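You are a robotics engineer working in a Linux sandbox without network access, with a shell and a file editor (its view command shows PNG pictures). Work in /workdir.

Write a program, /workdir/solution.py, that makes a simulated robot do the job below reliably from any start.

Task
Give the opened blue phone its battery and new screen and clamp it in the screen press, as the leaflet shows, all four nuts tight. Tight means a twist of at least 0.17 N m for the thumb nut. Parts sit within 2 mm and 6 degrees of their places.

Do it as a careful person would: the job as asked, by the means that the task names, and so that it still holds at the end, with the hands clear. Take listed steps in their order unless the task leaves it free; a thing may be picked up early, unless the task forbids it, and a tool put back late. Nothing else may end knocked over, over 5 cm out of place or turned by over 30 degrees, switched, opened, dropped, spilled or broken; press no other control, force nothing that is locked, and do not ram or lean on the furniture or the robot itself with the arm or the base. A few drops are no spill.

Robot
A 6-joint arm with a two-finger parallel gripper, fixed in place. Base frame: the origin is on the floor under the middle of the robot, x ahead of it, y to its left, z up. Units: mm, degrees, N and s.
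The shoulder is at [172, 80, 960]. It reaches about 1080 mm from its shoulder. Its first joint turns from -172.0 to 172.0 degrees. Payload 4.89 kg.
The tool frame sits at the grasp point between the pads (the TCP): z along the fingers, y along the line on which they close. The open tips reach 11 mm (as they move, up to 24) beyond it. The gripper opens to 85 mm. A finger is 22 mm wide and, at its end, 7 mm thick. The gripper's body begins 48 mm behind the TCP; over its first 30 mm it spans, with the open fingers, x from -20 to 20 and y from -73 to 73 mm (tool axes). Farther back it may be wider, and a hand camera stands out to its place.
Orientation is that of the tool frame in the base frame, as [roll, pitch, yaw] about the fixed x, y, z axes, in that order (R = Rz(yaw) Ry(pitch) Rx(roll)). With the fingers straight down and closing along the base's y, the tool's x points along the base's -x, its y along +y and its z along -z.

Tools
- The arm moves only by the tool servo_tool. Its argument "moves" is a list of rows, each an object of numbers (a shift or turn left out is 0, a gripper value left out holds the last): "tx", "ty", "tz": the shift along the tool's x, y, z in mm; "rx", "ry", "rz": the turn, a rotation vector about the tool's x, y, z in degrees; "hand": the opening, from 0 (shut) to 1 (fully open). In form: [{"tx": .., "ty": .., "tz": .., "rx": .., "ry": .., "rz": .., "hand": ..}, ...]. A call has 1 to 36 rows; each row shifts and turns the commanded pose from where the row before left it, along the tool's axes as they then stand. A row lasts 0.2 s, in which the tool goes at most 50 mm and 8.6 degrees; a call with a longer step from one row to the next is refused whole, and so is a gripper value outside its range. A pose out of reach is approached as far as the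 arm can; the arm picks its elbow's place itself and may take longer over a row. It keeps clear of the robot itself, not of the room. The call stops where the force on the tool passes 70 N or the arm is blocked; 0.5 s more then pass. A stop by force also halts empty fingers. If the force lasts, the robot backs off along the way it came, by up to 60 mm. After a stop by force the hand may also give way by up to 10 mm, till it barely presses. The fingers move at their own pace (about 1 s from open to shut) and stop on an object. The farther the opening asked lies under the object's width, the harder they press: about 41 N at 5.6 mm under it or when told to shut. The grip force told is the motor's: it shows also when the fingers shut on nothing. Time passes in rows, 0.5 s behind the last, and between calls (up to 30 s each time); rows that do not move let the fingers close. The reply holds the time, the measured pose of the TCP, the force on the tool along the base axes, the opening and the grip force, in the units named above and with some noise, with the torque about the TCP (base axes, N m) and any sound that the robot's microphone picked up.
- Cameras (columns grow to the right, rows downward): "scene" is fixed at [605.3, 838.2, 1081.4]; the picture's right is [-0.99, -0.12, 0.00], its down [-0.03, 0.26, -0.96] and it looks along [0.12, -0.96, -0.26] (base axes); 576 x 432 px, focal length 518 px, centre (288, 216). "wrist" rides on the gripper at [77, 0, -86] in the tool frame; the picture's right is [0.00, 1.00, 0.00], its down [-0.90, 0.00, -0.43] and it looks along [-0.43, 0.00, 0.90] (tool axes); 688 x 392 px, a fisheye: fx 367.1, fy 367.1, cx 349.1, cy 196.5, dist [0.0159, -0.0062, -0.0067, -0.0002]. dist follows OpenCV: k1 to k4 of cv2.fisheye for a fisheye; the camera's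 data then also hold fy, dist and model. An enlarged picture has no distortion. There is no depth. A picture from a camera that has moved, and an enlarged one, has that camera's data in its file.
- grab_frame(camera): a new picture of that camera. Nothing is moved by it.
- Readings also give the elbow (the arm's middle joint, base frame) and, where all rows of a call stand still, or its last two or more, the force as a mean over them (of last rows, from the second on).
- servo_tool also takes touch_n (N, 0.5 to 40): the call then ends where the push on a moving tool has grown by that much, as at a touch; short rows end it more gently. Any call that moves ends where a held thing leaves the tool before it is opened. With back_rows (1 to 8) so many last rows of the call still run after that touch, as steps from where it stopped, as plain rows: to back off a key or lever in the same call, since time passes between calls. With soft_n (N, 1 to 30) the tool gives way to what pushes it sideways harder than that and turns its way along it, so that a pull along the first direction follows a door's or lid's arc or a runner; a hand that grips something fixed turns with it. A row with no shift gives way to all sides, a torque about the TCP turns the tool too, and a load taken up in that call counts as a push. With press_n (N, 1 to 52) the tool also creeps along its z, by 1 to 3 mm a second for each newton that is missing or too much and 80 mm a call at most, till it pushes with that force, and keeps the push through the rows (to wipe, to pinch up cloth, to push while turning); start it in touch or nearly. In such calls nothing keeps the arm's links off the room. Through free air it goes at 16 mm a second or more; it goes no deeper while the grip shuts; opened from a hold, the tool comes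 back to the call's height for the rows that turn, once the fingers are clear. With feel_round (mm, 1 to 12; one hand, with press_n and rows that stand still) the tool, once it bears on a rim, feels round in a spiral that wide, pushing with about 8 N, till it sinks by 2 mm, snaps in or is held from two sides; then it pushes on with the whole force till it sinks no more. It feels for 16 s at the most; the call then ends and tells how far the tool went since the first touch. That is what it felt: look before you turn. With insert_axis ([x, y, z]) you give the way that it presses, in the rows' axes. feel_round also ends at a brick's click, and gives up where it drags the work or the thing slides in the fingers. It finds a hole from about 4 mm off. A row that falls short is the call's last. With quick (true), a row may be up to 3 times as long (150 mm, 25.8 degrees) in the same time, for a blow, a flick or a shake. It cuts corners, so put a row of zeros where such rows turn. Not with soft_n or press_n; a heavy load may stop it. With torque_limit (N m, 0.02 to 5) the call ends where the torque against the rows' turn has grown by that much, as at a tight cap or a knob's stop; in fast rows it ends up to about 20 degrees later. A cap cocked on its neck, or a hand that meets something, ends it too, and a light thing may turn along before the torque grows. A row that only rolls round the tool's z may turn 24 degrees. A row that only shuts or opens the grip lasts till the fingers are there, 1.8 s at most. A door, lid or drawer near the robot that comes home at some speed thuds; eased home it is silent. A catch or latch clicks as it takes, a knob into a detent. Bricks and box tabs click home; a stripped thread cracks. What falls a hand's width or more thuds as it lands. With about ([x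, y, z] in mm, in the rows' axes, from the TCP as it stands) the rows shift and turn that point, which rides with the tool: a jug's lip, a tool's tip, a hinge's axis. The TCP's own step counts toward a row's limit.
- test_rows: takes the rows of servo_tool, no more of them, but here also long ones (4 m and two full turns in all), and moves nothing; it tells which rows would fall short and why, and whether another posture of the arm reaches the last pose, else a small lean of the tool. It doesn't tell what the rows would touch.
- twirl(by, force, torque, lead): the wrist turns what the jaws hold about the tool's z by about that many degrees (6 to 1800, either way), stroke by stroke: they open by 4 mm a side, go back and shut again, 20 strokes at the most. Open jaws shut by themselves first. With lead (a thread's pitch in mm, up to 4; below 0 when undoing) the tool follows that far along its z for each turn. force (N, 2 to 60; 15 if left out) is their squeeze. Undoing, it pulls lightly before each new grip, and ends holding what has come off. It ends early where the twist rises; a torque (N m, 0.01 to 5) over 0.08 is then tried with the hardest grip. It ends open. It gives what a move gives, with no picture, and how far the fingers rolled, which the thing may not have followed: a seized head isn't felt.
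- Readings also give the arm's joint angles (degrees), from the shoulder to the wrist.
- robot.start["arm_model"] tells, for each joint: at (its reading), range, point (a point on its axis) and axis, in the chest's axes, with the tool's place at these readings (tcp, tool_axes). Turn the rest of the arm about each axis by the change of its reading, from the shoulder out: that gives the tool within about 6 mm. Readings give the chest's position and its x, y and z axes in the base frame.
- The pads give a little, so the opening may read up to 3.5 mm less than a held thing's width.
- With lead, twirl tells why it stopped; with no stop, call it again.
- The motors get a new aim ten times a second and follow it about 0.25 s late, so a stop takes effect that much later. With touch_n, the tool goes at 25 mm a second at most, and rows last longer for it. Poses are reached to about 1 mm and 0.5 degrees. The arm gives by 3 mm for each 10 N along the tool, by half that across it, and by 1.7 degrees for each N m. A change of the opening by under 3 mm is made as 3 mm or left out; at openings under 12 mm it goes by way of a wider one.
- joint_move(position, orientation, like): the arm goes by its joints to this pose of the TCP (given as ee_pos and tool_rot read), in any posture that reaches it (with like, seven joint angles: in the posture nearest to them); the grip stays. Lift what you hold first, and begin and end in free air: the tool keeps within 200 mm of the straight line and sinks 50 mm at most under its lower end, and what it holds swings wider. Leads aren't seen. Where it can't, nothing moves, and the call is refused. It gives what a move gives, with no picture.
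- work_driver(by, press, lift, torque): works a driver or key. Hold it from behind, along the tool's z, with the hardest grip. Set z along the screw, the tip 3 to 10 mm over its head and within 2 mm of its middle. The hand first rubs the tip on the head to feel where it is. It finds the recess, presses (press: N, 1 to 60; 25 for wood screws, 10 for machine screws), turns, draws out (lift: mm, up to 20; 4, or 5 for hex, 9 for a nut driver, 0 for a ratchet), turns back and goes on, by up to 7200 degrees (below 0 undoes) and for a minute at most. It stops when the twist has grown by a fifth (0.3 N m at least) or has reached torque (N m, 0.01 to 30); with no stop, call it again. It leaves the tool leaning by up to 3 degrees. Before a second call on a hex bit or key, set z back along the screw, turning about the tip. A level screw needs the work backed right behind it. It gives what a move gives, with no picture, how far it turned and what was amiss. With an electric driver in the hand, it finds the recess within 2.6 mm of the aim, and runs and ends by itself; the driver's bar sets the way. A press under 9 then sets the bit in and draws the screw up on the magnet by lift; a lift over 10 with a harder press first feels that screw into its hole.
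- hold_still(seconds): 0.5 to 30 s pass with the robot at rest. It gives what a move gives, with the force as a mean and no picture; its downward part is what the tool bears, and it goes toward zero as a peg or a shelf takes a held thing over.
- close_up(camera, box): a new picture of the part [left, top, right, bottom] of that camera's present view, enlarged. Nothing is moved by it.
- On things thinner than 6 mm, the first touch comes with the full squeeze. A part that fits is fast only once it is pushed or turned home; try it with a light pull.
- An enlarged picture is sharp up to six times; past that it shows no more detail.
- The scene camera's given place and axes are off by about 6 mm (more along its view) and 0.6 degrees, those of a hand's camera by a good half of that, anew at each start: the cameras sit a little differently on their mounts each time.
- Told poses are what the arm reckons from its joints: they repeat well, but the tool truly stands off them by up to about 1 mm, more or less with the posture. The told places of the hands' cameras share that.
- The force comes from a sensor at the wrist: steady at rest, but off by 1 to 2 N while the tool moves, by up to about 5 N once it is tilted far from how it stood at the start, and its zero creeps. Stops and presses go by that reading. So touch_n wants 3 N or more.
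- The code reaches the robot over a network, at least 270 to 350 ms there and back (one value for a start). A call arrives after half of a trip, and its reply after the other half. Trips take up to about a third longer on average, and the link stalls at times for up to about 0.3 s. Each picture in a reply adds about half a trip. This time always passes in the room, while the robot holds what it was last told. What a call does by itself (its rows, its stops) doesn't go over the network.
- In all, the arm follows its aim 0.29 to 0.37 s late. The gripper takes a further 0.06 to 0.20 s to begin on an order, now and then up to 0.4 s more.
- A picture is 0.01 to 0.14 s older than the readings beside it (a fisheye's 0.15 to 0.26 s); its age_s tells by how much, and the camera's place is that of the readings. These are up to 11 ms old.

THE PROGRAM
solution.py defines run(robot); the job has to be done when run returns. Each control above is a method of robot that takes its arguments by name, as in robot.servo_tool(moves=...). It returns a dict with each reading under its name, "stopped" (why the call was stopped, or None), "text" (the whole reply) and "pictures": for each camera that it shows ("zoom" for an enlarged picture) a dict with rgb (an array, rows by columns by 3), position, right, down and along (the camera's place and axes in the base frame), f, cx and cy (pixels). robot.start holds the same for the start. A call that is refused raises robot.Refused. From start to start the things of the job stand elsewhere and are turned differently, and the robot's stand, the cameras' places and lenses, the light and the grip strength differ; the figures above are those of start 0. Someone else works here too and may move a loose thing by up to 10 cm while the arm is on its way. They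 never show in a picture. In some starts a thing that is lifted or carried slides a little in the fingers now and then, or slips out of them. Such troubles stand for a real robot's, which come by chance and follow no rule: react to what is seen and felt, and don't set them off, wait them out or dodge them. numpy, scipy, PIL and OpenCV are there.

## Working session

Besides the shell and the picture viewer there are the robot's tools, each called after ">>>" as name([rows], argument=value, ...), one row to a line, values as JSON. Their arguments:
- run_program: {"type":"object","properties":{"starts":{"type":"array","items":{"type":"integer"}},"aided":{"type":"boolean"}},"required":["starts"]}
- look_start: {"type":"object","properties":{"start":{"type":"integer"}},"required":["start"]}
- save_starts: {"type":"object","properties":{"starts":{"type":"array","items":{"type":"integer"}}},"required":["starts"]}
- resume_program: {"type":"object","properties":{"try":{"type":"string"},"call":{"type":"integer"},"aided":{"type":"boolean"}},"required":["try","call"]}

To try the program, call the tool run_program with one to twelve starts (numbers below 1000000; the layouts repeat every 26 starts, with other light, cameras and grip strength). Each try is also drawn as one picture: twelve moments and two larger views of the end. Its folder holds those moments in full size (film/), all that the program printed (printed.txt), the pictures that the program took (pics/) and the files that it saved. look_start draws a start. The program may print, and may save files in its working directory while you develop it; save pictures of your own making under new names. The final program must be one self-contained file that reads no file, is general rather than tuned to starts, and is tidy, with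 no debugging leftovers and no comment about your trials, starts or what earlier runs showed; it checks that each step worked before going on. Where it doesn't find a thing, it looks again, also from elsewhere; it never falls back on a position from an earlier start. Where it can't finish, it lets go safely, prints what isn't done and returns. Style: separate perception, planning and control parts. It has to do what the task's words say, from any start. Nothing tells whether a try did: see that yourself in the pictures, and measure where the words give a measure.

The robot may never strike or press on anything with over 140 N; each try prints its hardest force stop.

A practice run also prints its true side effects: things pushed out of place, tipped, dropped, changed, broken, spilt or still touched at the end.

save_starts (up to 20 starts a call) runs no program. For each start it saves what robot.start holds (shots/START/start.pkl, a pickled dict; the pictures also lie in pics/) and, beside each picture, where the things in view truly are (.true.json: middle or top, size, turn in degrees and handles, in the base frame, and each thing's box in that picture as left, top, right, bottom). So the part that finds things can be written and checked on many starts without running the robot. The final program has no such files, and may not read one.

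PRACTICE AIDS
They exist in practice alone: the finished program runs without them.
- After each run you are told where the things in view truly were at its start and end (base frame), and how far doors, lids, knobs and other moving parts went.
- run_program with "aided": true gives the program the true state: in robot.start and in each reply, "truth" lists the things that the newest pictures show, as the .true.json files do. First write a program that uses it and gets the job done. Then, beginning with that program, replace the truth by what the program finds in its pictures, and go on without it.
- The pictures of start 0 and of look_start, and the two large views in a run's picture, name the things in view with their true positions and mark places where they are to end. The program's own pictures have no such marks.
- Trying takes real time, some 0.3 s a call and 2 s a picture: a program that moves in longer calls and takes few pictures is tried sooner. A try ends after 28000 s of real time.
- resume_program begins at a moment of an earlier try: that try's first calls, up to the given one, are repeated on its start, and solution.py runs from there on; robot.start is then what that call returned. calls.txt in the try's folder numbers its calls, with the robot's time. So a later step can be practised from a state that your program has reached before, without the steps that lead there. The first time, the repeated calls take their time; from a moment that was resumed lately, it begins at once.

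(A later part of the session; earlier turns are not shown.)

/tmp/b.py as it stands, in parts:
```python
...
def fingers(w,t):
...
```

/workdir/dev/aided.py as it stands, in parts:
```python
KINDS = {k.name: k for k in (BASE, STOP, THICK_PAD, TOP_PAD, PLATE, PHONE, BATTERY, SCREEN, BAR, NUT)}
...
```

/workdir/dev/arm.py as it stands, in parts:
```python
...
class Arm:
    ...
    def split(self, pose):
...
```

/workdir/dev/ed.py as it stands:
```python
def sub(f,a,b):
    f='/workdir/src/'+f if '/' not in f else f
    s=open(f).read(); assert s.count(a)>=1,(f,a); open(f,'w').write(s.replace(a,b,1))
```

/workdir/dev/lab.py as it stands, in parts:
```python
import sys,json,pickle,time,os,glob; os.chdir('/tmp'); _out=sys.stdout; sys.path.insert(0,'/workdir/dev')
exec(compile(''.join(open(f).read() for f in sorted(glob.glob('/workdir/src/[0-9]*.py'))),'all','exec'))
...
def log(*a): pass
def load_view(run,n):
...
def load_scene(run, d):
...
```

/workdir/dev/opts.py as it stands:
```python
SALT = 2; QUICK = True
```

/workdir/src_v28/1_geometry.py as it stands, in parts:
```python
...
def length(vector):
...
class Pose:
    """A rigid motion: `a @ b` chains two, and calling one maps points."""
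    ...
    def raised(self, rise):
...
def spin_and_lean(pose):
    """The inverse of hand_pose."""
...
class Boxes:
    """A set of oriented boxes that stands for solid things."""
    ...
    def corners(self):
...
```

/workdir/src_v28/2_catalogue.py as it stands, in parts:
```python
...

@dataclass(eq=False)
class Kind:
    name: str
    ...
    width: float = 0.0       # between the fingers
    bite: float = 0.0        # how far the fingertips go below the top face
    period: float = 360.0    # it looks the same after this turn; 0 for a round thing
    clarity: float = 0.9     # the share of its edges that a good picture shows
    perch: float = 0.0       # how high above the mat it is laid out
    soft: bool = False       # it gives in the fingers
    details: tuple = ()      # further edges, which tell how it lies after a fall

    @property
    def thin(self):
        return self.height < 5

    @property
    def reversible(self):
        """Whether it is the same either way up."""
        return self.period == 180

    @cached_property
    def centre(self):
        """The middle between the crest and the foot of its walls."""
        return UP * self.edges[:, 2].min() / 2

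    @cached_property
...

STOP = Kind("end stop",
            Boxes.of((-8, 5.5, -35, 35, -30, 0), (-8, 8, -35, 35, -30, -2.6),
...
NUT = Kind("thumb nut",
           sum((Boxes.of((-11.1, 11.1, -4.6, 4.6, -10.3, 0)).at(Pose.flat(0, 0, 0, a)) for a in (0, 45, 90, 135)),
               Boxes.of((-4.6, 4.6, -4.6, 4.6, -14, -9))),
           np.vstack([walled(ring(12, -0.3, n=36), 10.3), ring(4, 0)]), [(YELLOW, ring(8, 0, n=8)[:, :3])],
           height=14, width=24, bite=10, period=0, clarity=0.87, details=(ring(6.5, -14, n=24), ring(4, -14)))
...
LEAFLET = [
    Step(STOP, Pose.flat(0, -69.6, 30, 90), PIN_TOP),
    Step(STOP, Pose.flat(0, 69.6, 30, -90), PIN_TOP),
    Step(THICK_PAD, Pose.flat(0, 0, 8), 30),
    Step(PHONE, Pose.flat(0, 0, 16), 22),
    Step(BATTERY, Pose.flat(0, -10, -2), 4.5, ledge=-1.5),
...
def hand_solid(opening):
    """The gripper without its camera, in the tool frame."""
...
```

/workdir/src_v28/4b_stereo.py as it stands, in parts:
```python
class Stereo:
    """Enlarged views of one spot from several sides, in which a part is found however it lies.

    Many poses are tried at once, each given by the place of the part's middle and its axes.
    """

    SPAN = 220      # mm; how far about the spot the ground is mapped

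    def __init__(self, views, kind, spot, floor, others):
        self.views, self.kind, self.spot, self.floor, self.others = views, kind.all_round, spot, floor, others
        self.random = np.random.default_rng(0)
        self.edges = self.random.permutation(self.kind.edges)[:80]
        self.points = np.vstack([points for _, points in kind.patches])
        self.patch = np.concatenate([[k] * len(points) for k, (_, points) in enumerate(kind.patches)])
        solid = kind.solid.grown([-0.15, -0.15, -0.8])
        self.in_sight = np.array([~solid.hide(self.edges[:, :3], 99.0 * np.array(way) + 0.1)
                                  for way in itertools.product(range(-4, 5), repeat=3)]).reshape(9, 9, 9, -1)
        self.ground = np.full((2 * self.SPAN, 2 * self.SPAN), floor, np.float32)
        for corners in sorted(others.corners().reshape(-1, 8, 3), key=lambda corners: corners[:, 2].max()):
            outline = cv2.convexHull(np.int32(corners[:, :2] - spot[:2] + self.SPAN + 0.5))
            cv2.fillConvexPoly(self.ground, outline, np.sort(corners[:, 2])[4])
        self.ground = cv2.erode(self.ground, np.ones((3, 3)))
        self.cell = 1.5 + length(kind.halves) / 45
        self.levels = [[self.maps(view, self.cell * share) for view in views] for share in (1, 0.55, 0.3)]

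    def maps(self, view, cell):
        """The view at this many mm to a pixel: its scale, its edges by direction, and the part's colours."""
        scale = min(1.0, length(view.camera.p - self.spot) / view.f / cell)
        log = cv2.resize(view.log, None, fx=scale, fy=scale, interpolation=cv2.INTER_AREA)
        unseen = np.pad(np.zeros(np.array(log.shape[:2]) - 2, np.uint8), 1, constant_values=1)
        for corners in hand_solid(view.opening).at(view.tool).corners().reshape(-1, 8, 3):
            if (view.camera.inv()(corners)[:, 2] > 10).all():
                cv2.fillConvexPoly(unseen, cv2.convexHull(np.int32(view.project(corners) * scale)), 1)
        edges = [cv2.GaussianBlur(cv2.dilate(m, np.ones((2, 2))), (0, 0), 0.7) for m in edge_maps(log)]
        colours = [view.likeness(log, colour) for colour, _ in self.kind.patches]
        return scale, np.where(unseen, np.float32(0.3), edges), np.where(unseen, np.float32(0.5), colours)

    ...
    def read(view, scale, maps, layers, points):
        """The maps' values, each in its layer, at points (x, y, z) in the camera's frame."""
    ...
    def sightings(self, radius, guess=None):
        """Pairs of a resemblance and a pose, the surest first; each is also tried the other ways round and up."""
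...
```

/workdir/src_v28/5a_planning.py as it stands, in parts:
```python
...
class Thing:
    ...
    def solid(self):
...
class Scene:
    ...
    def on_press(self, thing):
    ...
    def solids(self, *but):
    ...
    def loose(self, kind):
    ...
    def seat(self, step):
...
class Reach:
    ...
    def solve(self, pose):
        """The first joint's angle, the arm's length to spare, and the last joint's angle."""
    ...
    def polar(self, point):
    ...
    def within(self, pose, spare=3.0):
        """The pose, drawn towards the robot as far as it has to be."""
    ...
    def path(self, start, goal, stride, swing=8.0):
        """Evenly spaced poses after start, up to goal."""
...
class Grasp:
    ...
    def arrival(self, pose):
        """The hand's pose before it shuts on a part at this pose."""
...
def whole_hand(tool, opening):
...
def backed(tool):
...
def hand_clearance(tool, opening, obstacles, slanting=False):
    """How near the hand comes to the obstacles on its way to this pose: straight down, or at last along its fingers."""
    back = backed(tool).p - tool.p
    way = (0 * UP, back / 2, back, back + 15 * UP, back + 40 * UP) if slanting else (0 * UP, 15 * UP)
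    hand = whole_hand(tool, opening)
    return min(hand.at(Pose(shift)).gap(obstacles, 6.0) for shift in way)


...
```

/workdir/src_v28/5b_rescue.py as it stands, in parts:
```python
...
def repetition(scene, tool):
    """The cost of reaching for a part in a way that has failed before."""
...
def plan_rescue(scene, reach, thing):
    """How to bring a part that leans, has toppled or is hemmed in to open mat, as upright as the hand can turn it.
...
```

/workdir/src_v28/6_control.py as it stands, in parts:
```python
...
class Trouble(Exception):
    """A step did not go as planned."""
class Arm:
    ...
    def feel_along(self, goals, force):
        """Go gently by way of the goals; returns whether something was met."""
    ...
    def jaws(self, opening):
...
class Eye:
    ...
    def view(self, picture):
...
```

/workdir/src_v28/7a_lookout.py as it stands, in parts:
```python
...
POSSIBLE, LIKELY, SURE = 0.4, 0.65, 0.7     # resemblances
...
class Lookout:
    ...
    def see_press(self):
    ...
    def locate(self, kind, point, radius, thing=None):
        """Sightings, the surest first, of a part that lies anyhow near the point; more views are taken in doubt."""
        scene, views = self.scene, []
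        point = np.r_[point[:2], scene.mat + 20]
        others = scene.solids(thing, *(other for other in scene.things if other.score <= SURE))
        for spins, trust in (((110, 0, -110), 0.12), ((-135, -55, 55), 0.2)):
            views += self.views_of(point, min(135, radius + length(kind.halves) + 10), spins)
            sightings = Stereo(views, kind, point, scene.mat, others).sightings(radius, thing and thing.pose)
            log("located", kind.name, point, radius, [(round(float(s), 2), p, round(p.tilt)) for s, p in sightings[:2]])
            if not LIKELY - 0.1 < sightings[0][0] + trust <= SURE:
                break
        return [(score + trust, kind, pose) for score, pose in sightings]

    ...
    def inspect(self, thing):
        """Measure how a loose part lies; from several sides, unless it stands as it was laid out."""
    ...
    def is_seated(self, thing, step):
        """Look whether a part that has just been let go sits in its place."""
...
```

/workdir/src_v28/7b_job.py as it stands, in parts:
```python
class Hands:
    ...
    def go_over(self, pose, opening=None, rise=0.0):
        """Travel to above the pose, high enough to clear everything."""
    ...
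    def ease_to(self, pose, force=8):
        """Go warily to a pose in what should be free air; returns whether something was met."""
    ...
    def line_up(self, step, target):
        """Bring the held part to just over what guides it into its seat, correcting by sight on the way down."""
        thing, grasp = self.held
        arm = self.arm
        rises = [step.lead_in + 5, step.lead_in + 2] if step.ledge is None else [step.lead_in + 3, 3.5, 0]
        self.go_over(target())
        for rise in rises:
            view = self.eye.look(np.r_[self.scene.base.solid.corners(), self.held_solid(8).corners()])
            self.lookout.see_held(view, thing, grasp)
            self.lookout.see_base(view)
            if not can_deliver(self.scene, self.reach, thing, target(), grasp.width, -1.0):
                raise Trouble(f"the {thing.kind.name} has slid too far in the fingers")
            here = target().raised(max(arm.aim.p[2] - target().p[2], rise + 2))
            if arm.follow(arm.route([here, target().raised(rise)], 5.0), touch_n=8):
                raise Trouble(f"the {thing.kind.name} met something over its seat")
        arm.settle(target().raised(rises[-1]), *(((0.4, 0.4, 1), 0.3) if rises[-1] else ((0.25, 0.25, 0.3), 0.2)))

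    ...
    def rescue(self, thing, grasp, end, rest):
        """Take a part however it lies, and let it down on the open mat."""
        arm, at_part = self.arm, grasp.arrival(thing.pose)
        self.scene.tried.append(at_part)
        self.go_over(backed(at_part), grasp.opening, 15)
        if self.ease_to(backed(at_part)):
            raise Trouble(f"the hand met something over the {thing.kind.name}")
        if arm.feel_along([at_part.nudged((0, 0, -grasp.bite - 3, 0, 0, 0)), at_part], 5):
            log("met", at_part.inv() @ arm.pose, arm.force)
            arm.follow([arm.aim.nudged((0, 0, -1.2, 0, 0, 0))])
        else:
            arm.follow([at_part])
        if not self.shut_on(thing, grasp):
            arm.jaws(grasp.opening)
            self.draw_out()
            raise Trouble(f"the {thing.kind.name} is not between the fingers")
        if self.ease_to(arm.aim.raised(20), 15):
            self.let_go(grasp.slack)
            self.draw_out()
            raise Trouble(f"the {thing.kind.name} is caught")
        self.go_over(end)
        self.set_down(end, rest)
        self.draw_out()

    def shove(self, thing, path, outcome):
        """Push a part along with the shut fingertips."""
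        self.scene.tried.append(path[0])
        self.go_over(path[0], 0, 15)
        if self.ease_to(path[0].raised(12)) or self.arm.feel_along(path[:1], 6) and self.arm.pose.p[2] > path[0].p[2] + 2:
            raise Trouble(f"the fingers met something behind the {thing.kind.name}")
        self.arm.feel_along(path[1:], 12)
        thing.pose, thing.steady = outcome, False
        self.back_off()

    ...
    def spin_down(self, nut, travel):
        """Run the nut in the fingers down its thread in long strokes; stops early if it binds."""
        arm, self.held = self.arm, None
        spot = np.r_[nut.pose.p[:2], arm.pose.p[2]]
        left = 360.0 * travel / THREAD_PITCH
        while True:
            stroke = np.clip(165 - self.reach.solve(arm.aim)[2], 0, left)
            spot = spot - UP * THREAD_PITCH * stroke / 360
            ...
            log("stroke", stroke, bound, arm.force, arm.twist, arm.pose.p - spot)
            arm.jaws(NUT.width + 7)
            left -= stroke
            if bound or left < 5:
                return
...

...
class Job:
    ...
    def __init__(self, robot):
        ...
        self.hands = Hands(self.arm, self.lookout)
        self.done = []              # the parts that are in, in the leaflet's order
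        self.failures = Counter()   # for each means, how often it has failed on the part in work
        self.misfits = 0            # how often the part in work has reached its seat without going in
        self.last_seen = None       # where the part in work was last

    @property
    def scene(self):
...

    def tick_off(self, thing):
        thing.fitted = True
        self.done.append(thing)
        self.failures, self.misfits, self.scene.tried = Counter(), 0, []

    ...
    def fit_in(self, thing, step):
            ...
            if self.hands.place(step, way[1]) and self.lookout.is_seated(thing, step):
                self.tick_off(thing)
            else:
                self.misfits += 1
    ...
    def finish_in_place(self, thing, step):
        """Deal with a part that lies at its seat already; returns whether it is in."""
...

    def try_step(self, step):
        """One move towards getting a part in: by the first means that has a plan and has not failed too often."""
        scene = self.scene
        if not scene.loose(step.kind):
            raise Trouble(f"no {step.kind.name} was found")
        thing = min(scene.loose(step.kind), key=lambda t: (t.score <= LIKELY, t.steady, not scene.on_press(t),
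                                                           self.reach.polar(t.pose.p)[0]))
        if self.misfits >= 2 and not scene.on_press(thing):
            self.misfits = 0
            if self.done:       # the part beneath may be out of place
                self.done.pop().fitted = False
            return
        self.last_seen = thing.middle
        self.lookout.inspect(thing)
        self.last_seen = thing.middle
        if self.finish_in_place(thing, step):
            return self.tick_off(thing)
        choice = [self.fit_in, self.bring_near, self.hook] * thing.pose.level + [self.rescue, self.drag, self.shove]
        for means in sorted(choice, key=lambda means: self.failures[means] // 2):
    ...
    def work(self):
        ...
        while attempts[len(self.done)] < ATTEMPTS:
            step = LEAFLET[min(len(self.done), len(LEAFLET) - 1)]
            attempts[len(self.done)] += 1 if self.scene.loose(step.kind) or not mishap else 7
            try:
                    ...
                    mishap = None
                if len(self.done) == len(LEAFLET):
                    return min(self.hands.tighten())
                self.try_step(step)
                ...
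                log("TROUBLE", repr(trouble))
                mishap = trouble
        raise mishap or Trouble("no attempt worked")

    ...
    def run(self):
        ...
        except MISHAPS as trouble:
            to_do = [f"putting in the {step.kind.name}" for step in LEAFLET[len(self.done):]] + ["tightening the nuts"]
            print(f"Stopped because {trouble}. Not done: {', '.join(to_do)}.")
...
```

View /workdir/runs/030_start65/a.png

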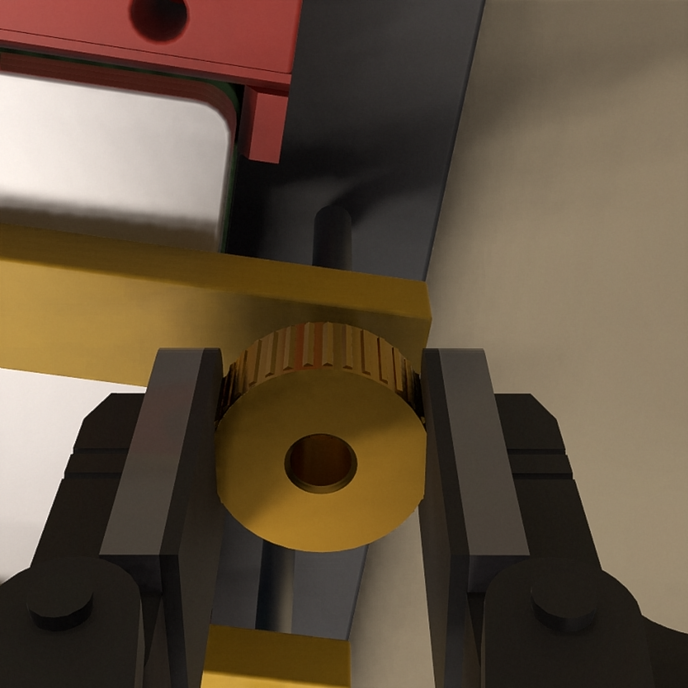

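```bash
cd /workdir && cat > /tmp/e1.py <<'E'
import sys; sys.path.insert(0,'/workdir/dev')
from ed import sub
# nut that rides up
sub('7b_job.py','''            arm.jaws(NUT.width + 7)
            left -= stroke
''','''            if arm.pose.p[2] > spot[2] + 2:       # it has ridden up, and might fall off the stud
                arm.feel_along([Pose(spot, arm.aim.R)], 7)
            arm.jaws(NUT.width + 7)
            left -= stroke
''')
# vertical way
sub('5a_planning.py','''    """How near the hand comes to the obstacles on its way to this pose: straight down, or at last along its fingers."""
    back = backed(tool).p - tool.p
    way = (0 * UP, back / 2, back, back + 15 * UP, back + 40 * UP) if slanting else (0 * UP, 15 * UP)
''','''    """How near the hand comes to the obstacles at this pose and above it; if slanting, also back along its fingers."""
    back = backed(tool).p - tool.p
    way = [0 * UP, 15 * UP] + [30 * UP, back / 2, back, back + 15 * UP, back + 40 * UP] * slanting
''')
# steps
sub('2_catalogue.py','''@dataclass
class Step:''','''@dataclass(eq=False)
class Step:''')
sub('7b_job.py','''        self.done = []              # the parts that are in, in the leaflet's order
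''','''        self.done = {}              # the steps that are done, each with its part
''')
sub('7b_job.py','''        self.last_seen = None       # where the part in work was last
''','''        self.last_seen = None       # where the part in work was last
        self.stirred = False        # whether a mishap may have moved what is in the press
''')
sub('7b_job.py','''    def tick_off(self, thing):
        thing.fitted = True
        self.done.append(thing)
''','''    @property
    def to_do(self):
        return [step for step in LEAFLET if step not in self.done]

    def tick_off(self, thing, step):
        thing.fitted, self.done[step] = True, thing
''')
sub('7b_job.py','''                self.tick_off(thing)
            else:''','''                self.tick_off(thing, step)
            else:''')
sub('7b_job.py','''    def try_step(self, step):
        """One move towards getting a part in: by the first means that has a plan and has not failed too often."""
        scene = self.scene
        if not scene.loose(step.kind):
            raise Trouble(f"no {step.kind.name} was found")
        thing = min(scene.loose(step.kind), key=lambda t: (t.score <= LIKELY, t.steady, not scene.on_press(t),
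                                                           self.reach.polar(t.pose.p)[0]))
        if self.misfits >= 2 and not scene.on_press(thing):
            self.misfits = 0
            if self.done:       # the part beneath may be out of place
                self.done.pop().fitted = False
            return
        self.last_seen = thing.middle
        self.lookout.inspect(thing)
        self.last_seen = thing.middle
        if self.finish_in_place(thing, step):
            return self.tick_off(thing)
''','''    def check_press(self):
        """Take back the steps whose parts lie uppermost, unless these are plainly still in their seats."""
        parts = list(self.done.values())
        uppermost = [step for k, step in enumerate(self.done) if step.kind is not NUT
                     and all(parts[k].solid.gap(later.solid) > 2.5 for later in parts[k + 1:])]
        self.lookout.see_press()
        for step in uppermost:
            if self.misfits >= 2 or not self.lookout.is_seated(self.done[step], step):
                log("take back", step.kind.name)
                self.done.pop(step).fitted = False
        self.misfits, self.stirred = 0 if self.misfits >= 2 else self.misfits, False

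    def choose(self, step):
        """The part to use: one that is sure, has been handled, is on the press or at its seat, or is the nearest."""
        scene = self.scene
        if not scene.loose(step.kind):
            raise Trouble(f"no {step.kind.name} was found")
        return min(scene.loose(step.kind), key=lambda thing: (
            thing.score <= LIKELY, thing.steady, not scene.on_press(thing),
            length(thing.pose.p - scene.seat(step).p) > 15, self.reach.polar(thing.pose.p)[0]))

    def try_step(self, step):
        """One move towards getting a part in: by the first means that has a plan and has not failed too often."""
        thing = self.choose(step)
        if (self.stirred or self.misfits >= 2) and not self.scene.on_press(thing):
            self.check_press()
            if step is not self.to_do[0]:
                return
        self.last_seen = thing.middle
        self.lookout.inspect(thing)
        self.last_seen = thing.middle
        if self.finish_in_place(thing, step):
            return self.tick_off(thing, step)
        self.stirred |= self.scene.on_press(thing)
''')
sub('7b_job.py','''            step = LEAFLET[min(len(self.done), len(LEAFLET) - 1)]
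''','''            step = (self.to_do or LEAFLET[-1:])[0]
''')
sub('7b_job.py','''                if len(self.done) == len(LEAFLET):
''','''                if not self.to_do:
''')
sub('7b_job.py','''                mishap = trouble
''','''                mishap, self.stirred = trouble, True
''')
sub('7b_job.py','''for step in LEAFLET[len(self.done):]] + ["tightening the nuts"]''','''for step in self.to_do] + ["tightening the nuts"]''')
E
python /tmp/e1.py && ./build.sh && python dev/names.py
```

```text
2251 solution.py
undefined self in top
undefined but in top
attr? STRIDE
attr? max
long 797 123
long 808 122
long 836 122
long 944 127
long 1288 121
long 1304 123
long 1976 122
```

```bash
cd /workdir && cat > /tmp/e2.py <<'E'
import sys; sys.path.insert(0,'/workdir/dev')
from ed import sub
sub('7b_job.py','''        self.lookout.see_press()
        for step in uppermost:
            if self.misfits >= 2 or not self.lookout.is_seated(self.done[step], step):
                log("take back", step.kind.name)
                self.done.pop(step).fitted = False
        self.misfits, self.stirred = 0 if self.misfits >= 2 else self.misfits, False
''','''        self.lookout.see_press()
        for step in uppermost:
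            if self.misfits >= 2 or not self.lookout.is_seated(self.done[step], step):
                log("take back", step.kind.name)
                self.done.pop(step).fitted = False
        self.stirred = False
        if self.misfits >= 2:
            self.misfits = 0
''')
sub('4b_stereo.py','''    def __init__(self, views, kind, spot, floor, others):
        self.views, self.kind, self.spot, self.floor, self.others = views, kind.all_round, spot, floor, others
''','''    def __init__(self, views, kind, spot, floor, others, decoys):
        self.views, self.kind, self.spot, self.floor, self.others = views, kind.all_round, spot, floor, others
        self.decoys = decoys    # known things that look like the part, and are left out of the views
''')
sub('4b_stereo.py','''        for corners in hand_solid(view.opening).at(view.tool).corners().reshape(-1, 8, 3):''',
'''        for corners in (hand_solid(view.opening).at(view.tool) + self.decoys).corners().reshape(-1, 8, 3):''')
sub('2_catalogue.py','''STOP = Kind("end stop",''','''LABEL = Boxes.of((-35, 35, -90, -80, -0.1, 0))      # on the base, and as yellow as the nuts

STOP = Kind("end stop",''')
sub('7a_lookout.py','''        others = scene.solids(thing, *(other for other in scene.things if other.score <= SURE))
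''','''        known = [other for other in scene.things if other is not thing and other.score > SURE]
        others = sum((other.solid for other in known), scene.board)
        decoys = sum((other.solid for other in known if other.kind is kind),
                     LABEL.at(scene.base.pose) if kind is NUT else NOTHING)
''')
sub('7a_lookout.py','''Stereo(views, kind, point, scene.mat, others).sightings''','''Stereo(views, kind, point, scene.mat, others, decoys).sightings''')
E
python /tmp/e2.py && cat > dev/loctest2.py <<'E'
exec(open('/workdir/dev/lab.py').read())
import multiprocessing as mp
def one(f):
    run=f.split('/')[-2]; d=pickle.load(open(f,'rb')); kind=KINDS[d['kind']]
    sc,reach,th=load_scene(run,d['scene']); a,b=d['views']; views=[load_view(run,n) for n in range(a,b+1)]
    known=[o for o in sc.things if o is not th and o.score>SURE]; others=sum((o.solid for o in known),sc.board)
    decoys=sum((o.solid for o in known if o.kind is kind),LABEL.at(sc.base.pose) if kind is NUT else NOTHING)
    point=np.r_[d['point'][:2],sc.mat+20]
    r=Stereo(views,kind,point,sc.mat,others,decoys).sightings(d['radius'],d['guess'] and Pose(*d['guess']))
    trust=0.12 if len(views)==3 else 0.2
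    T=[np.array(t['centre']) for t in d['truth'] or [] if t['name']==kind.name]
    T=[t for t in T if not any(o.kind is kind and length((o.middle-t)[:2])<6 for o in known)]
    err=lambda p:min([length((p(kind.centre)-t)[:2]) for t in T]+[999])
    near=min([length((point-t)[:2]) for t in T]+[999])
    o=d['found'][0]; return run,a,kind.name,d['radius'],near,o[0],err(Pose(o[1],o[2])),r[0][0]+trust,err(r[0][1])
if __name__=='__main__':
    fs=[f for f in sorted(glob.glob('/workdir/runs/02[69]_start*/loc*.pkl')) if pickle.load(open(f,'rb'))['kind'] in sys.argv[1:]]
    print(len(fs),flush=True); cv2.setNumThreads(1)
    with mp.Pool(2) as P:
        for r in P.imap(one,fs): print('%s %d %s rad %d near %.0f | old %.2f err %.0f | new %.2f err %.0f'%r,flush=True)
E
export OMP_NUM_THREADS=1 OPENBLAS_NUM_THREADS=1; timeout 570 python dev/loctest2.py "thumb nut" > /tmp/nut.txt; head -1 /tmp/nut.txt; wc -l /tmp/nut.txt; awk '{d=$(NF-2)-$(NF-7); if (d>0.04||d<-0.04||($NF>5)!=($(NF-5)>5)) print}' /tmp/nut.txt
```

```text
222
223 /tmp/nut.txtawk: cmd. line:1: (FILENAME=/tmp/nut.txt FNR=1) fatal: attempt to access field -1
```

```bash
cd /workdir && python - <<'E'
import re,numpy as np
R=[]
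for l in open('/tmp/nut.txt').read().split('\n')[1:-1]:
    m=re.search(r'rad (\d+) near (\d+) \| old (\S+) err (\d+) \| new (\S+) err (\d+)',l); rad,near,o,oe,n,ne=map(float,m.groups()); R.append((o,oe,n,ne))
    if (oe<=4 or ne<=4) and (abs(o-n)>.04 or (oe>4)!=(ne>4)): print(l)
R=np.array(R)
print('false old',np.sort(R[R[:,1]>4,0])[::-1][:25]); print('false new',np.sort(R[R[:,3]>4,2])[::-1][:25])
print('true old',np.sort(R[R[:,1]<=4,0])[:15]); print('true new',np.sort(R[R[:,3]<=4,2])[:15])
E
```

```text
026_start12 264 thumb nut rad 110 near 0 | old 0.94 err 0 | new 1.01 err 0
026_start12 316 thumb nut rad 110 near 0 | old 0.99 err 0 | new 0.91 err 0
026_start12 378 thumb nut rad 110 near 1 | old 0.93 err 0 | new 0.99 err 1
026_start12 404 thumb nut rad 110 near 1 | old 0.99 err 1 | new 0.91 err 1
026_start24 256 thumb nut rad 35 near 1 | old 1.14 err 1 | new 1.07 err 1
026_start8 212 thumb nut rad 110 near 1 | old 0.99 err 0 | new 0.95 err 0
029_start65 201 thumb nut rad 35 near 0 | old 1.19 err 0 | new 1.15 err 0
029_start68 133 thumb nut rad 110 near 73 | old 1.01 err 1 | new 0.94 err 1
029_start75 321 thumb nut rad 110 near 1 | old 0.45 err 25 | new 0.86 err 2
029_start75 371 thumb nut rad 110 near 4 | old 0.43 err 26 | new 0.79 err 1
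029_start75 424 thumb nut rad 110 near 2 | old 0.46 err 25 | new 0.80 err 2
029_start75 460 thumb nut rad 110 near 50 | old 0.48 err 23 | new 0.83 err 3
029_start75 481 thumb nut rad 35 near 6 | old 1.05 err 0 | new 1.01 err 0
false old [1.18 0.98 0.91 0.81 0.71 0.7  0.7  0.66 0.66 0.65 0.63 0.6  0.59 0.56
 0.55 0.55 0.54 0.54 0.53 0.53 0.52 0.52 0.5  0.5  0.5 ]
false new [0.88 0.79 0.61 0.61 0.6  0.6  0.59 0.58 0.58 0.56 0.55 0.55 0.55 0.54
 0.54 0.53 0.53 0.52 0.52 0.51 0.51 0.5  0.49 0.48 0.48]
true old [0.75 0.79 0.81 0.82 0.82 0.82 0.83 0.83 0.84 0.84 0.84 0.85 0.85 0.85
 0.85]
true new [0.74 0.78 0.79 0.79 0.8  0.8  0.8  0.81 0.83 0.83 0.83 0.84 0.84 0.85
 0.85]
```

```bash
cd /workdir && cat > /tmp/cmp.py <<'E'
import re,numpy as np,sys
R=[]
for l in open(sys.argv[1]).read().split('\n')[1:-1]:
    m=re.search(r'rad (\d+) near (\d+) \| old (\S+) err (\d+) \| new (\S+) err (\d+)',l); rad,near,o,oe,n,ne=map(float,m.groups()); R.append((o,oe,n,ne))
    if (oe<=6 or ne<=6) and (abs(o-n)>.05 or (oe>6)!=(ne>6)) or (ne>6 and n>.7) or (oe>6 and o>.7): print(l)
R=np.array(R)
print('true old',np.sort(R[R[:,1]<=6,0])[:12]); print('true new',np.sort(R[R[:,3]<=6,2])[:12])
E
python /tmp/cmp.py /tmp/nut.txt | grep -v "err [0-3] | new .* err [0-3]$"; export OMP_NUM_THREADS=1 OPENBLAS_NUM_THREADS=1; timeout 570 python dev/loctest2.py "end stop" "clamp bar" > /tmp/sb.txt; head -1 /tmp/sb.txt; python /tmp/cmp.py /tmp/sb.txt
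```

```text
029_start29 187 thumb nut rad 110 near 999 | old 0.98 err 999 | new 0.40 err 999
029_start29 190 thumb nut rad 35 near 999 | old 1.18 err 999 | new 0.88 err 999
029_start71 299 thumb nut rad 35 near 999 | old 0.81 err 999 | new 0.79 err 999
029_start75 254 thumb nut rad 110 near 389 | old 0.91 err 362 | new 0.52 err 340
029_start75 321 thumb nut rad 110 near 1 | old 0.45 err 25 | new 0.86 err 2
029_start75 371 thumb nut rad 110 near 4 | old 0.43 err 26 | new 0.79 err 1
029_start75 398 thumb nut rad 110 near 241 | old 0.71 err 260 | new 0.54 err 253
029_start75 424 thumb nut rad 110 near 2 | old 0.46 err 25 | new 0.80 err 2
029_start75 460 thumb nut rad 110 near 50 | old 0.48 err 23 | new 0.83 err 3
true old [0.75 0.79 0.81 0.82 0.82 0.82 0.83 0.83 0.84 0.84 0.84 0.85]
true new [0.74 0.78 0.79 0.79 0.8  0.8  0.8  0.81 0.83 0.83 0.83 0.84]
177
026_start1 161 clamp bar rad 35 near 0 | old 1.16 err 0 | new 1.08 err 0
026_start2 127 clamp bar rad 35 near 1 | old 1.20 err 0 | new 1.13 err 0
026_start22 176 clamp bar rad 35 near 0 | old 1.09 err 1 | new 1.01 err 1
026_start4 145 clamp bar rad 35 near 1 | old 1.09 err 0 | new 1.04 err 0
026_start6 204 clamp bar rad 110 near 0 | old 1.22 err 1 | new 1.17 err 1
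026_start8 171 clamp bar rad 35 near 0 | old 1.19 err 0 | new 1.10 err 0
029_start31 79 clamp bar rad 110 near 1 | old 1.21 err 1 | new 1.15 err 1
029_start36 120 clamp bar rad 35 near 0 | old 1.17 err 0 | new 1.11 err 0
029_start68 105 clamp bar rad 110 near 1 | old 1.02 err 1 | new 1.07 err 1
029_start71 181 clamp bar rad 35 near 12 | old 1.16 err 0 | new 1.10 err 0
029_start72 145 clamp bar rad 110 near 1 | old 1.06 err 1 | new 1.11 err 1
029_start77 152 clamp bar rad 110 near 0 | old 1.17 err 0 | new 1.02 err 0
true old [0.73 0.76 0.77 0.79 0.79 0.8  0.8  0.82 0.82 0.82 0.82 0.82]
true new [0.73 0.75 0.77 0.79 0.79 0.8  0.8  0.8  0.81 0.81 0.81 0.82]
```

```bash
cd /workdir && grep -n -B8 -A8 "views 187-" runs/029_start29/log.txt | cut -c1-220; grep -n -B6 -A8 "views 299-" runs/029_start71/log.txt | cut -c1-220; grep -n -B4 -A4 "views 254-" runs/029_start75/log.txt | cut -c1-220
```

```text
303-[1644s]   views 178-180 best 1.15 at [869.9   15.5  750.95] 0 truth ([870.0, 16.0, 749.0], 0, 'err 1')
304-[1644s] plan fit thumb nut (135.0, array([0., 0., 0.])) [ 0.    0.   13.72] 8 0
305-[1654s] v181 see thumb nut <870.07 15.64 756.14 r 0.0 0.0 yaw 180.00> 0.9 <-0.17 -0.14 0.04 r 0.0 0.0 yaw 0.00>
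306-[1659s] gripped 23.5 37.1 [-0.1  0.   0. ]
307-[1662s] INJECT 11 thumb nut 7 [842.2 147.  851.5]
308-[1662s] TROUBLE Trouble('the part slipped out of the fingers')
309-[1683s] stock [('thumb nut', 0.91, array([ 911., -204.,  756.])), ('thumb nut', 0.52, array([934.,  32., 756.]))]
310-[1702s] located thumb nut [842.2 147.  762.1] 110 [(0.86, <861.32 58.41 827.17 r 0.0 0.0 yaw 170.01>, 0), (0.86, <861.32 58.41 827.17 r 0.0 0.0 yaw -9.99>, 0)]
311:[1702s]   views 187-189 best 0.98 at [861.32  58.41 822.02] 0 truth ([861.0, 59.0, 820.0], 0, 'err 1')
312-[1702s] stock [('thumb nut', 0.98, array([861.,  58., 827.])), ('thumb nut', 0.91, array([ 911., -204.,  756.]))]
313-[1722s] located thumb nut [861.32  58.41 762.1 ] 35 [(1.06, <860.93 58.39 827.43 r 0.0 0.0 yaw -18.84>, 0), (1.06, <860.93 58.39 827.43 r 0.0 0.0 yaw 161.16>, 0)]
314-[1722s]   views 190-192 best 1.18 at [860.93  58.39 822.28] 0 truth ([861.0, 59.0, 820.0], 0, 'err 1')
315-[1722s] plan fit thumb nut (15.000000000000002, array([0., 0., 0.])) [ 0.    0.   13.72] 8 0
316-[1732s] v193 see thumb nut <860.74 58.32 827.47 r 0.0 0.0 yaw -18.84> 0.92 <-0.16 -0.13 0.05 r 0.0 0.0 yaw -0.00>
317-[1737s] gripped 23.5 36.5 [-0.1  0.1  0. ]
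318-[1739s] v194 see thumb nut <841.82 146.43 837.15 r -0.0 -0.0 yaw -18.46> 0.92 <0.18 -0.02 -0.02 r -0.0 0.1 yaw -0.00>
319-[1739s] v194 see press base <819.30 95.77 756.01 r 0.0 0.0 yaw -78.32> 0.93 <0.27 -0.18 -0.05 r 0.0 0.0 yaw -0.04>
467-[2819s]   planned 298 True 3.45
468-[2819s] plan rescue thumb nut w 24.0 bite 7.5 slack 8 (179.34318656183677, array([-0.36, 24.  ,  0.  ])) (-30.00000000000003, array([  0.  , -14.89,   0.  ])) <849.73 -286.71 756.00 r -0.0 0.0 yaw -50.00> 0
469-[2839s] gripped 23.2 35.3 [ 0.1  1.2 -0.1]
470-[2855s]   ! stopped in row 8: the force on the tool changed by as much as was asked; the commanded pose now lies on the row's line, as far along as the tool got
471-[2855s] set down <0.97 0.02 3.60 r 0.3 -0.0 yaw -0.00> [0.  1.7 0.1]
472-[2875s] located thumb nut [ 849.73 -286.71  762.  ] 35 [(0.69, <849.96 -287.03 742.25 r -178.3 14.7 yaw -9.45>, 179), (0.69, <849.96 -287.02 742.25 r -14.8 -178.9 yaw 170.55>, 179)]
473:[2875s]   views 299-301 best 0.81 at [ 849.99 -287.13  747.4 ] 179 truth None
474-[2875s]   planned 301 True 0.76
475-[2875s] plan rescue thumb nut w 24.0 bite 5.5 slack 8 (-69.4676068598416, array([ -0.04, -24.  ,   0.  ])) (-120.00000000000001, array([ 0., 59., -0.])) <849.67 -289.41 753.91 r -77.9 45.0 yaw -30.00> 90
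476-[2892s] gripped 23.6 35.9 [ 0.1  1.4 -0.4]
477-[2907s]   ! stopped in row 6: the force on the tool changed by as much as was asked; the commanded pose now lies on the row's line, as far along as the tool got
478-[2907s] set down <-0.17 0.25 -0.69 r 0.2 -0.2 yaw 0.21> [1.5 1.1 1.2]
479-[2930s] located thumb nut [ 847.09 -293.87  762.  ] 35 [(0.78, <845.25 -288.71 753.88 r -78.8 47.3 yaw -32.16>, 92), (0.78, <845.25 -288.71 753.88 r 66.6 110.9 yaw 147.83>, 92)]
480-[2930s]   views 302-304 best 0.90 at [ 842.6  -293.12  754.05] 92 truth ([842.0, -294.0, 754.0], 90, 'err 1')
481-[2930s]   planned 304 True 0.71
340-[2295s] stock [('thumb nut', 0.93, array([ 708., -208.,  756.])), ('thumb nut', 0.9, array([ 760., -434.,  756.])), ('thumb nut', 0.86, array([ 858., -292.,  756.])), ('thumb nut', 0.7, array([ 739., -150.,  763.]))]
341-[2317s] located thumb nut [ 733.8  -149.43  761.89] 35 [(0.43, <725.25 -148.96 764.94 r -108.2 -8.5 yaw 92.84>, 85), (0.42, <725.22 -149.02 764.90 r 6.7 -85.6 yaw -87.31>, 85)]
342-[2317s]   views 251-253 best 0.55 at [ 730.29 -149.93  764.49] 85 truth ([709.0, -207.0, 749.0], 180, 'err 61')
343-[2338s] located thumb nut [ 733.8  -149.43  761.89] 110 [(0.79, <708.11 -206.93 742.77 r 26.2 -174.3 yaw -162.93>, 176), (0.79, <708.11 -206.93 742.76 r 175.9 26.5 yaw 17.07>, 176)]
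344:[2338s]   views 254-256 best 0.91 at [ 708.41 -206.71  747.9 ] 176 truth ([709.0, -207.0, 749.0], 180, 'err 1')
345-[2338s]   planned 256 True 2.64
346-[2338s] plan rescue thumb nut w 24.0 bite 5.5 slack 8 (46.93936778060817, array([ -0.74, -24.  ,   0.  ])) (-90.00000000000001, array([ 0., 59., -0.])) <716.87 -289.81 753.80 r -80.9 -46.7 yaw -0.00> 90
347-[2362s] gripped 23.9 23.6 [-0.2  0.1 -1.3]
348-[2370s]   ! stopped in row 27: the held thing left the tool; the commanded pose is now the measured one
```

```bash
cd /workdir && python - <<'E'
import sys; sys.path.insert(0,'/workdir/dev')
from ed import sub
sub('7a_lookout.py','for other in known if other.kind is kind),','for other in known if other in scene.loose(kind)),')
sub('/workdir/dev/loctest2.py','for o in known if o.kind is kind),','for o in known if o in sc.loose(kind)),')
E
export OMP_NUM_THREADS=1 OPENBLAS_NUM_THREADS=1; timeout 570 python dev/loctest2.py "thumb nut" > /tmp/nut.txt; python /tmp/cmp.py /tmp/nut.txt;  awk 'NR>1 && $NF>6 && $(NF-2)>0.58' /tmp/nut.txt
```

```text
026_start12 264 thumb nut rad 110 near 0 | old 0.94 err 0 | new 1.01 err 0
026_start12 316 thumb nut rad 110 near 0 | old 0.99 err 0 | new 0.91 err 0
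026_start12 378 thumb nut rad 110 near 1 | old 0.93 err 0 | new 1.01 err 0
026_start24 256 thumb nut rad 35 near 1 | old 1.14 err 1 | new 1.07 err 1
026_start4 212 thumb nut rad 110 near 0 | old 0.93 err 0 | new 0.84 err 0
029_start29 187 thumb nut rad 110 near 999 | old 0.98 err 999 | new 0.97 err 999
029_start29 190 thumb nut rad 35 near 999 | old 1.18 err 999 | new 1.18 err 999
029_start68 133 thumb nut rad 110 near 73 | old 1.01 err 1 | new 0.93 err 1
029_start71 299 thumb nut rad 35 near 999 | old 0.81 err 999 | new 0.79 err 999
029_start75 254 thumb nut rad 110 near 389 | old 0.91 err 362 | new 0.52 err 340
029_start75 321 thumb nut rad 110 near 1 | old 0.45 err 25 | new 0.86 err 2
029_start75 371 thumb nut rad 110 near 4 | old 0.43 err 26 | new 0.79 err 1
029_start75 398 thumb nut rad 110 near 241 | old 0.71 err 260 | new 0.54 err 253
029_start75 424 thumb nut rad 110 near 2 | old 0.46 err 25 | new 0.80 err 2
029_start75 460 thumb nut rad 110 near 50 | old 0.48 err 23 | new 0.83 err 3
true old [0.75 0.79 0.81 0.82 0.82 0.82 0.83 0.83 0.84 0.84 0.84 0.85]
true new [0.74 0.79 0.79 0.79 0.8  0.8  0.8  0.81 0.83 0.83 0.83 0.84]
029_start29 187 thumb nut rad 110 near 999 | old 0.98 err 999 | new 0.97 err 999
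029_start29 190 thumb nut rad 35 near 999 | old 1.18 err 999 | new 1.18 err 999
029_start71 299 thumb nut rad 35 near 999 | old 0.81 err 999 | new 0.79 err 999
029_start75 248 thumb nut rad 110 near 376 | old 0.70 err 389 | new 0.59 err 370
029_start75 339 thumb nut rad 110 near 174 | old 0.59 err 254 | new 0.59 err 254
029_start75 354 thumb nut rad 35 near 272 | old 0.52 err 266 | new 0.60 err 236
029_start75 418 thumb nut rad 110 near 252 | old 0.66 err 279 | new 0.60 err 235
029_start75 433 thumb nut rad 110 near 321 | old 0.56 err 269 | new 0.59 err 291
029_start75 466 thumb nut rad 110 near 173 | old 0.60 err 273 | new 0.61 err 276
```

```bash
cd /workdir && cat > dev/restest2.py <<'E'
exec(open('/workdir/dev/lab.py').read())
import multiprocessing as mp
new_clear=hand_clearance
def old_clear(tool, opening, obstacles, slanting=False):
    back = backed(tool).p - tool.p
    way = (0 * UP, back / 2, back, back + 15 * UP, back + 40 * UP) if slanting else (0 * UP, 15 * UP)
    hand = whole_hand(tool, opening)
    return min(hand.at(Pose(shift)).gap(obstacles, 6.0) for shift in way)
def one(f):
    global hand_clearance
    run,name=f.split('/')[-2:]; sc,reach,th=load_scene(run,name[:-4]); o=[]
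    for hand_clearance in (old_clear,new_clear):
        w=plan_rescue(sc,reach,th)
        o.append('NONE' if not w else f"w{w[0].width:.0f} b{w[0].bite} s{w[0].slack} lean {spin_and_lean(w[0].arrival(th.pose))[1][:2].round()} -> {w[2].tilt:.0f}")
    return run,name,th.kind.name,round(th.pose.tilt),o
if __name__=='__main__':
    fs=sorted(glob.glob('/workdir/runs/02[69]_start*/plan*.pkl')); cv2.setNumThreads(1)
    with mp.Pool(2) as P:
        for r in P.imap(one,fs):
            if r[-1][0]!=r[-1][1] or r[-1][0]=='NONE': print(*r,flush=True)
    print(len(fs))
E
export OMP_NUM_THREADS=1 OPENBLAS_NUM_THREADS=1; timeout 570 python dev/restest2.py
```

```text
026_start1 plan125.pkl new screen 17 ['NONE', 'NONE']
026_start12 plan168.pkl new screen 17 ['NONE', 'NONE']
026_start12 plan176.pkl new screen 16 ['NONE', 'NONE']
026_start18 plan109.pkl press plate 0 ['NONE', 'NONE']
026_start18 plan117.pkl press plate 0 ['NONE', 'NONE']
026_start18 plan125.pkl press plate 0 ['NONE', 'NONE']
026_start18 plan133.pkl press plate 0 ['NONE', 'NONE']
026_start18 plan141.pkl press plate 0 ['NONE', 'NONE']
026_start18 plan149.pkl press plate 0 ['NONE', 'NONE']
026_start18 plan157.pkl press plate 0 ['NONE', 'NONE']
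026_start18 plan165.pkl press plate 0 ['NONE', 'NONE']
026_start18 plan173.pkl press plate 0 ['NONE', 'NONE']
026_start18 plan181.pkl press plate 0 ['NONE', 'NONE']
026_start18 plan189.pkl press plate 0 ['NONE', 'NONE']
026_start18 plan197.pkl press plate 0 ['NONE', 'NONE']
026_start18 plan205.pkl press plate 0 ['NONE', 'NONE']
026_start18 plan213.pkl press plate 0 ['NONE', 'NONE']
026_start18 plan221.pkl press plate 0 ['NONE', 'NONE']
026_start18 plan229.pkl press plate 0 ['NONE', 'NONE']
026_start18 plan237.pkl press plate 0 ['NONE', 'NONE']
026_start22 plan096.pkl new screen 17 ['NONE', 'NONE']
026_start22 plan104.pkl new screen 9 ['NONE', 'NONE']
026_start22 plan133.pkl top pad 57 ['w8 b16 s8 lean [-33.  -0.] -> 0', 'w8 b10 s8 lean [-33.  -0.] -> 0']
026_start24 plan136.pkl opened phone 51 ['w8 b16 s6 lean [-41. -27.] -> 0', 'w8 b10 s8 lean [-40. -20.] -> 0']
026_start4 plan045.pkl opened phone 64 ['w8 b16 s8 lean [-26.   0.] -> 0', 'w8 b10 s6 lean [-26.  -7.] -> 0']
026_start6 plan033.pkl end stop 166 ['w70 b16 s6 lean [-14. -24.] -> 90', 'w70 b16 s8 lean [-14. -31.] -> 90']
026_start6 plan155.pkl press plate 0 ['NONE', 'NONE']
026_start9 plan121.pkl new screen 19 ['NONE', 'NONE']
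026_start9 plan129.pkl new screen 19 ['NONE', 'NONE']
029_start65 plan164.pkl thumb nut 0 ['w24 b2.8 s4 lean [  0. -40.] -> 0', 'NONE']
154
```

```bash
cd /workdir && python - <<'E'
import sys; sys.path.insert(0,'/workdir/dev')
from ed import sub
sub('5a_planning.py','''    """How near the hand comes to the obstacles at this pose and above it; if slanting, also back along its fingers."""
    back = backed(tool).p - tool.p
    way = [0 * UP, 15 * UP] + [30 * UP, back / 2, back, back + 15 * UP, back + 40 * UP] * slanting
''','''    """How near the hand comes to obstacles on its way to this pose: straight down, or at last along its fingers."""
    back = backed(tool).p - tool.p
    way = (0 * UP, back / 2, back, back + 15 * UP, back + 40 * UP) if slanting else (0 * UP, 15 * UP)
''')
sub('7b_job.py','''        if self.ease_to(arm.aim.raised(20), 15):
''','''        free_above = hand_clearance(arm.aim.raised(12), grasp.width, self.scene.solids(thing)) > -0.5
        log("free above", free_above)
        if self.ease_to(arm.aim.raised(20) if free_above else self.reach.within(backed(arm.aim)), 15):
''')
E
cat > /tmp/t.py <<'E'
exec(open('/workdir/dev/lab.py').read())
for run,name in (('029_start65','plan164'),('026_start22','plan133'),('026_start24','plan136'),('026_start4','plan045'),('026_start6','plan033')):
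    sc,reach,th=load_scene(run,name); g=plan_rescue(sc,reach,th)[0]; a=g.arrival(th.pose)
    print(run,[round(whole_hand(a.raised(r),g.width).gap(sc.solids(th)),1) for r in (0,5,12,20,27,40,55)], [round(th.solid.at(Pose((backed(a).p-a.p)*t)).gap(sc.solids(th)),1) for t in (0,.3,.6,1)],[round(th.solid.at(Pose(UP*20*t)).gap(sc.solids(th)),1) for t in (0,.3,.6,1,2,3)])
E
python /tmp/t.py; grep -n "" solution.py | sed -n '797p;808p;836p;944p;1288p;1304p;1976p'
```

```text
029_start65 [0.7, -1.6, -4.0, -6.4, -2.7, 0.6, 10.6] [-2.3, 4.1, 8.4, 7.9] [-2.3, 3.7, 7.1, 5.9, 5.9, 11.0]
026_start22 [4.1, 4.3, 4.3, 4.3, 4.3, 6.1, 20.0] [-0.1, -4.4, -8.9, -9.3] [-0.1, 0.2, 0.2, 1.5, 12.2, 20.0]
026_start24 [3.1, 5.4, 8.4, 13.7, 18.3, 20.0, 20.0] [-0.7, -4.4, -5.8, -5.8] [-0.7, -0.7, 0.1, 0.1, 0.1, 15.0]
026_start4 [5.7, 10.1, 11.2, 11.2, 11.5, 11.9, 20.0] [0.7, -3.0, -5.7, -5.7] [0.7, 0.7, 0.7, 3.1, 8.6, 17.4]
026_start6 [5.1, 5.1, 5.1, 5.1, 5.2, 11.2, 20.0] [-0.0, 7.3, 12.5, 16.3] [-0.0, 5.8, 7.8, 7.8, 7.8, 10.8]
797:        for level, count, stride, rounds in ((0, 5000, 1.6, 25), (0, 1500, 1.2, 50), (1, 600, 0.6, 70), (2, 200, 0.3, 80)):
808:        """The best fit near the given pose, and how sure it is by its edges, its colours and its resting on something."""
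836:    """The pose with the top up where that is all the same, and level, or on the mat, where it is so within the errors."""
944:        return length(off.p[:2]) < 1.8 and highest_corner < 2.4 and off.tilt < 6 and (abs(off.yaw) < 3 or not step.kind.period)
1288:        for place in sorted(places, key=lambda at: abs(reach.solve(at @ hand)[2]) + 300 * (at @ rest).R[:, 2] @ outward):
1304:            options += [(grasp.cost + repetition(scene, tool) + cost, grasp, *release) for cost, *release in outcomes[key]]
1976:        if self.ease_to(path[0].raised(12)) or self.arm.feel_along(path[:1], 6) and self.arm.pose.p[2] > path[0].p[2] + 2:
```

```bash
cd /workdir && cat > /tmp/e3.py <<'E'
import sys; sys.path.insert(0,'/workdir/dev')
from ed import sub
sub('4b_stereo.py','''        for level, count, stride, rounds in ((0, 5000, 1.6, 25), (0, 1500, 1.2, 50), (1, 600, 0.6, 70), (2, 200, 0.3, 80)):
''','''        for level, count, stride, rounds in self.STAGES:
''')
sub('4b_stereo.py','''    SPAN = 220      # mm; how far about the spot the ground is mapped
''','''    SPAN = 220      # mm; how far about the spot the ground is mapped
    STAGES = (0, 5000, 1.6, 25), (0, 1500, 1.2, 50), (1, 600, 0.6, 70), (2, 200, 0.3, 80)
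''')
sub('4b_stereo.py','"""The best fit near the given pose, and how sure it is by its edges, its colours and its resting on something."""','"""The best fit near the given pose, and how sure it is by its edges, its colours and what it rests on."""')
sub('4b_stereo.py','"""The pose with the top up where that is all the same, and level, or on the mat, where it is so within the errors."""','"""The pose with the top up where that is all the same, and level or on the mat where it is nearly so."""')
sub('5a_planning.py','''        return length(off.p[:2]) < 1.8 and highest_corner < 2.4 and off.tilt < 6 and (abs(off.yaw) < 3 or not step.kind.period)
''','''        square = abs(off.yaw) < 3 or not step.kind.period
        return length(off.p[:2]) < 1.8 and highest_corner < 2.4 and off.tilt < 6 and square
''')
sub('5b_rescue.py','''        for place in sorted(places, key=lambda at: abs(reach.solve(at @ hand)[2]) + 300 * (at @ rest).R[:, 2] @ outward):
''','''        places.sort(key=lambda place: abs(reach.solve(place @ hand)[2]) + 300 * (place @ rest).R[:, 2] @ outward)
        for place in places:
''')
sub('5b_rescue.py','''            options += [(grasp.cost + repetition(scene, tool) + cost, grasp, *release) for cost, *release in outcomes[key]]
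''','''            taking = grasp.cost + repetition(scene, tool)
            options += [(taking + cost, grasp, *release) for cost, *release in outcomes[key]]
''')
sub('7b_job.py','''        self.scene.tried.append(path[0])
        self.go_over(path[0], 0, 15)
        if self.ease_to(path[0].raised(12)) or self.arm.feel_along(path[:1], 6) and self.arm.pose.p[2] > path[0].p[2] + 2:
            raise Trouble(f"the fingers met something behind the {thing.kind.name}")
        self.arm.feel_along(path[1:], 12)
''','''        arm = self.arm
        self.scene.tried.append(path[0])
        self.go_over(path[0], 0, 15)
        if self.ease_to(path[0].raised(12)) or arm.feel_along(path[:1], 6) and arm.pose.p[2] > path[0].p[2] + 2:
            raise Trouble(f"the fingers met something behind the {thing.kind.name}")
        arm.feel_along(path[1:], 12)
''')
E
python /tmp/e3.py && ./build.sh && python dev/names.py; echo "SALT = 3; QUICK = True" > dev/opts.py; ./build.sh debug opts inject
```

```text
2265 solution.py
undefined self in top
undefined but in top
attr? STRIDE
attr? max
2398 solution.py
```

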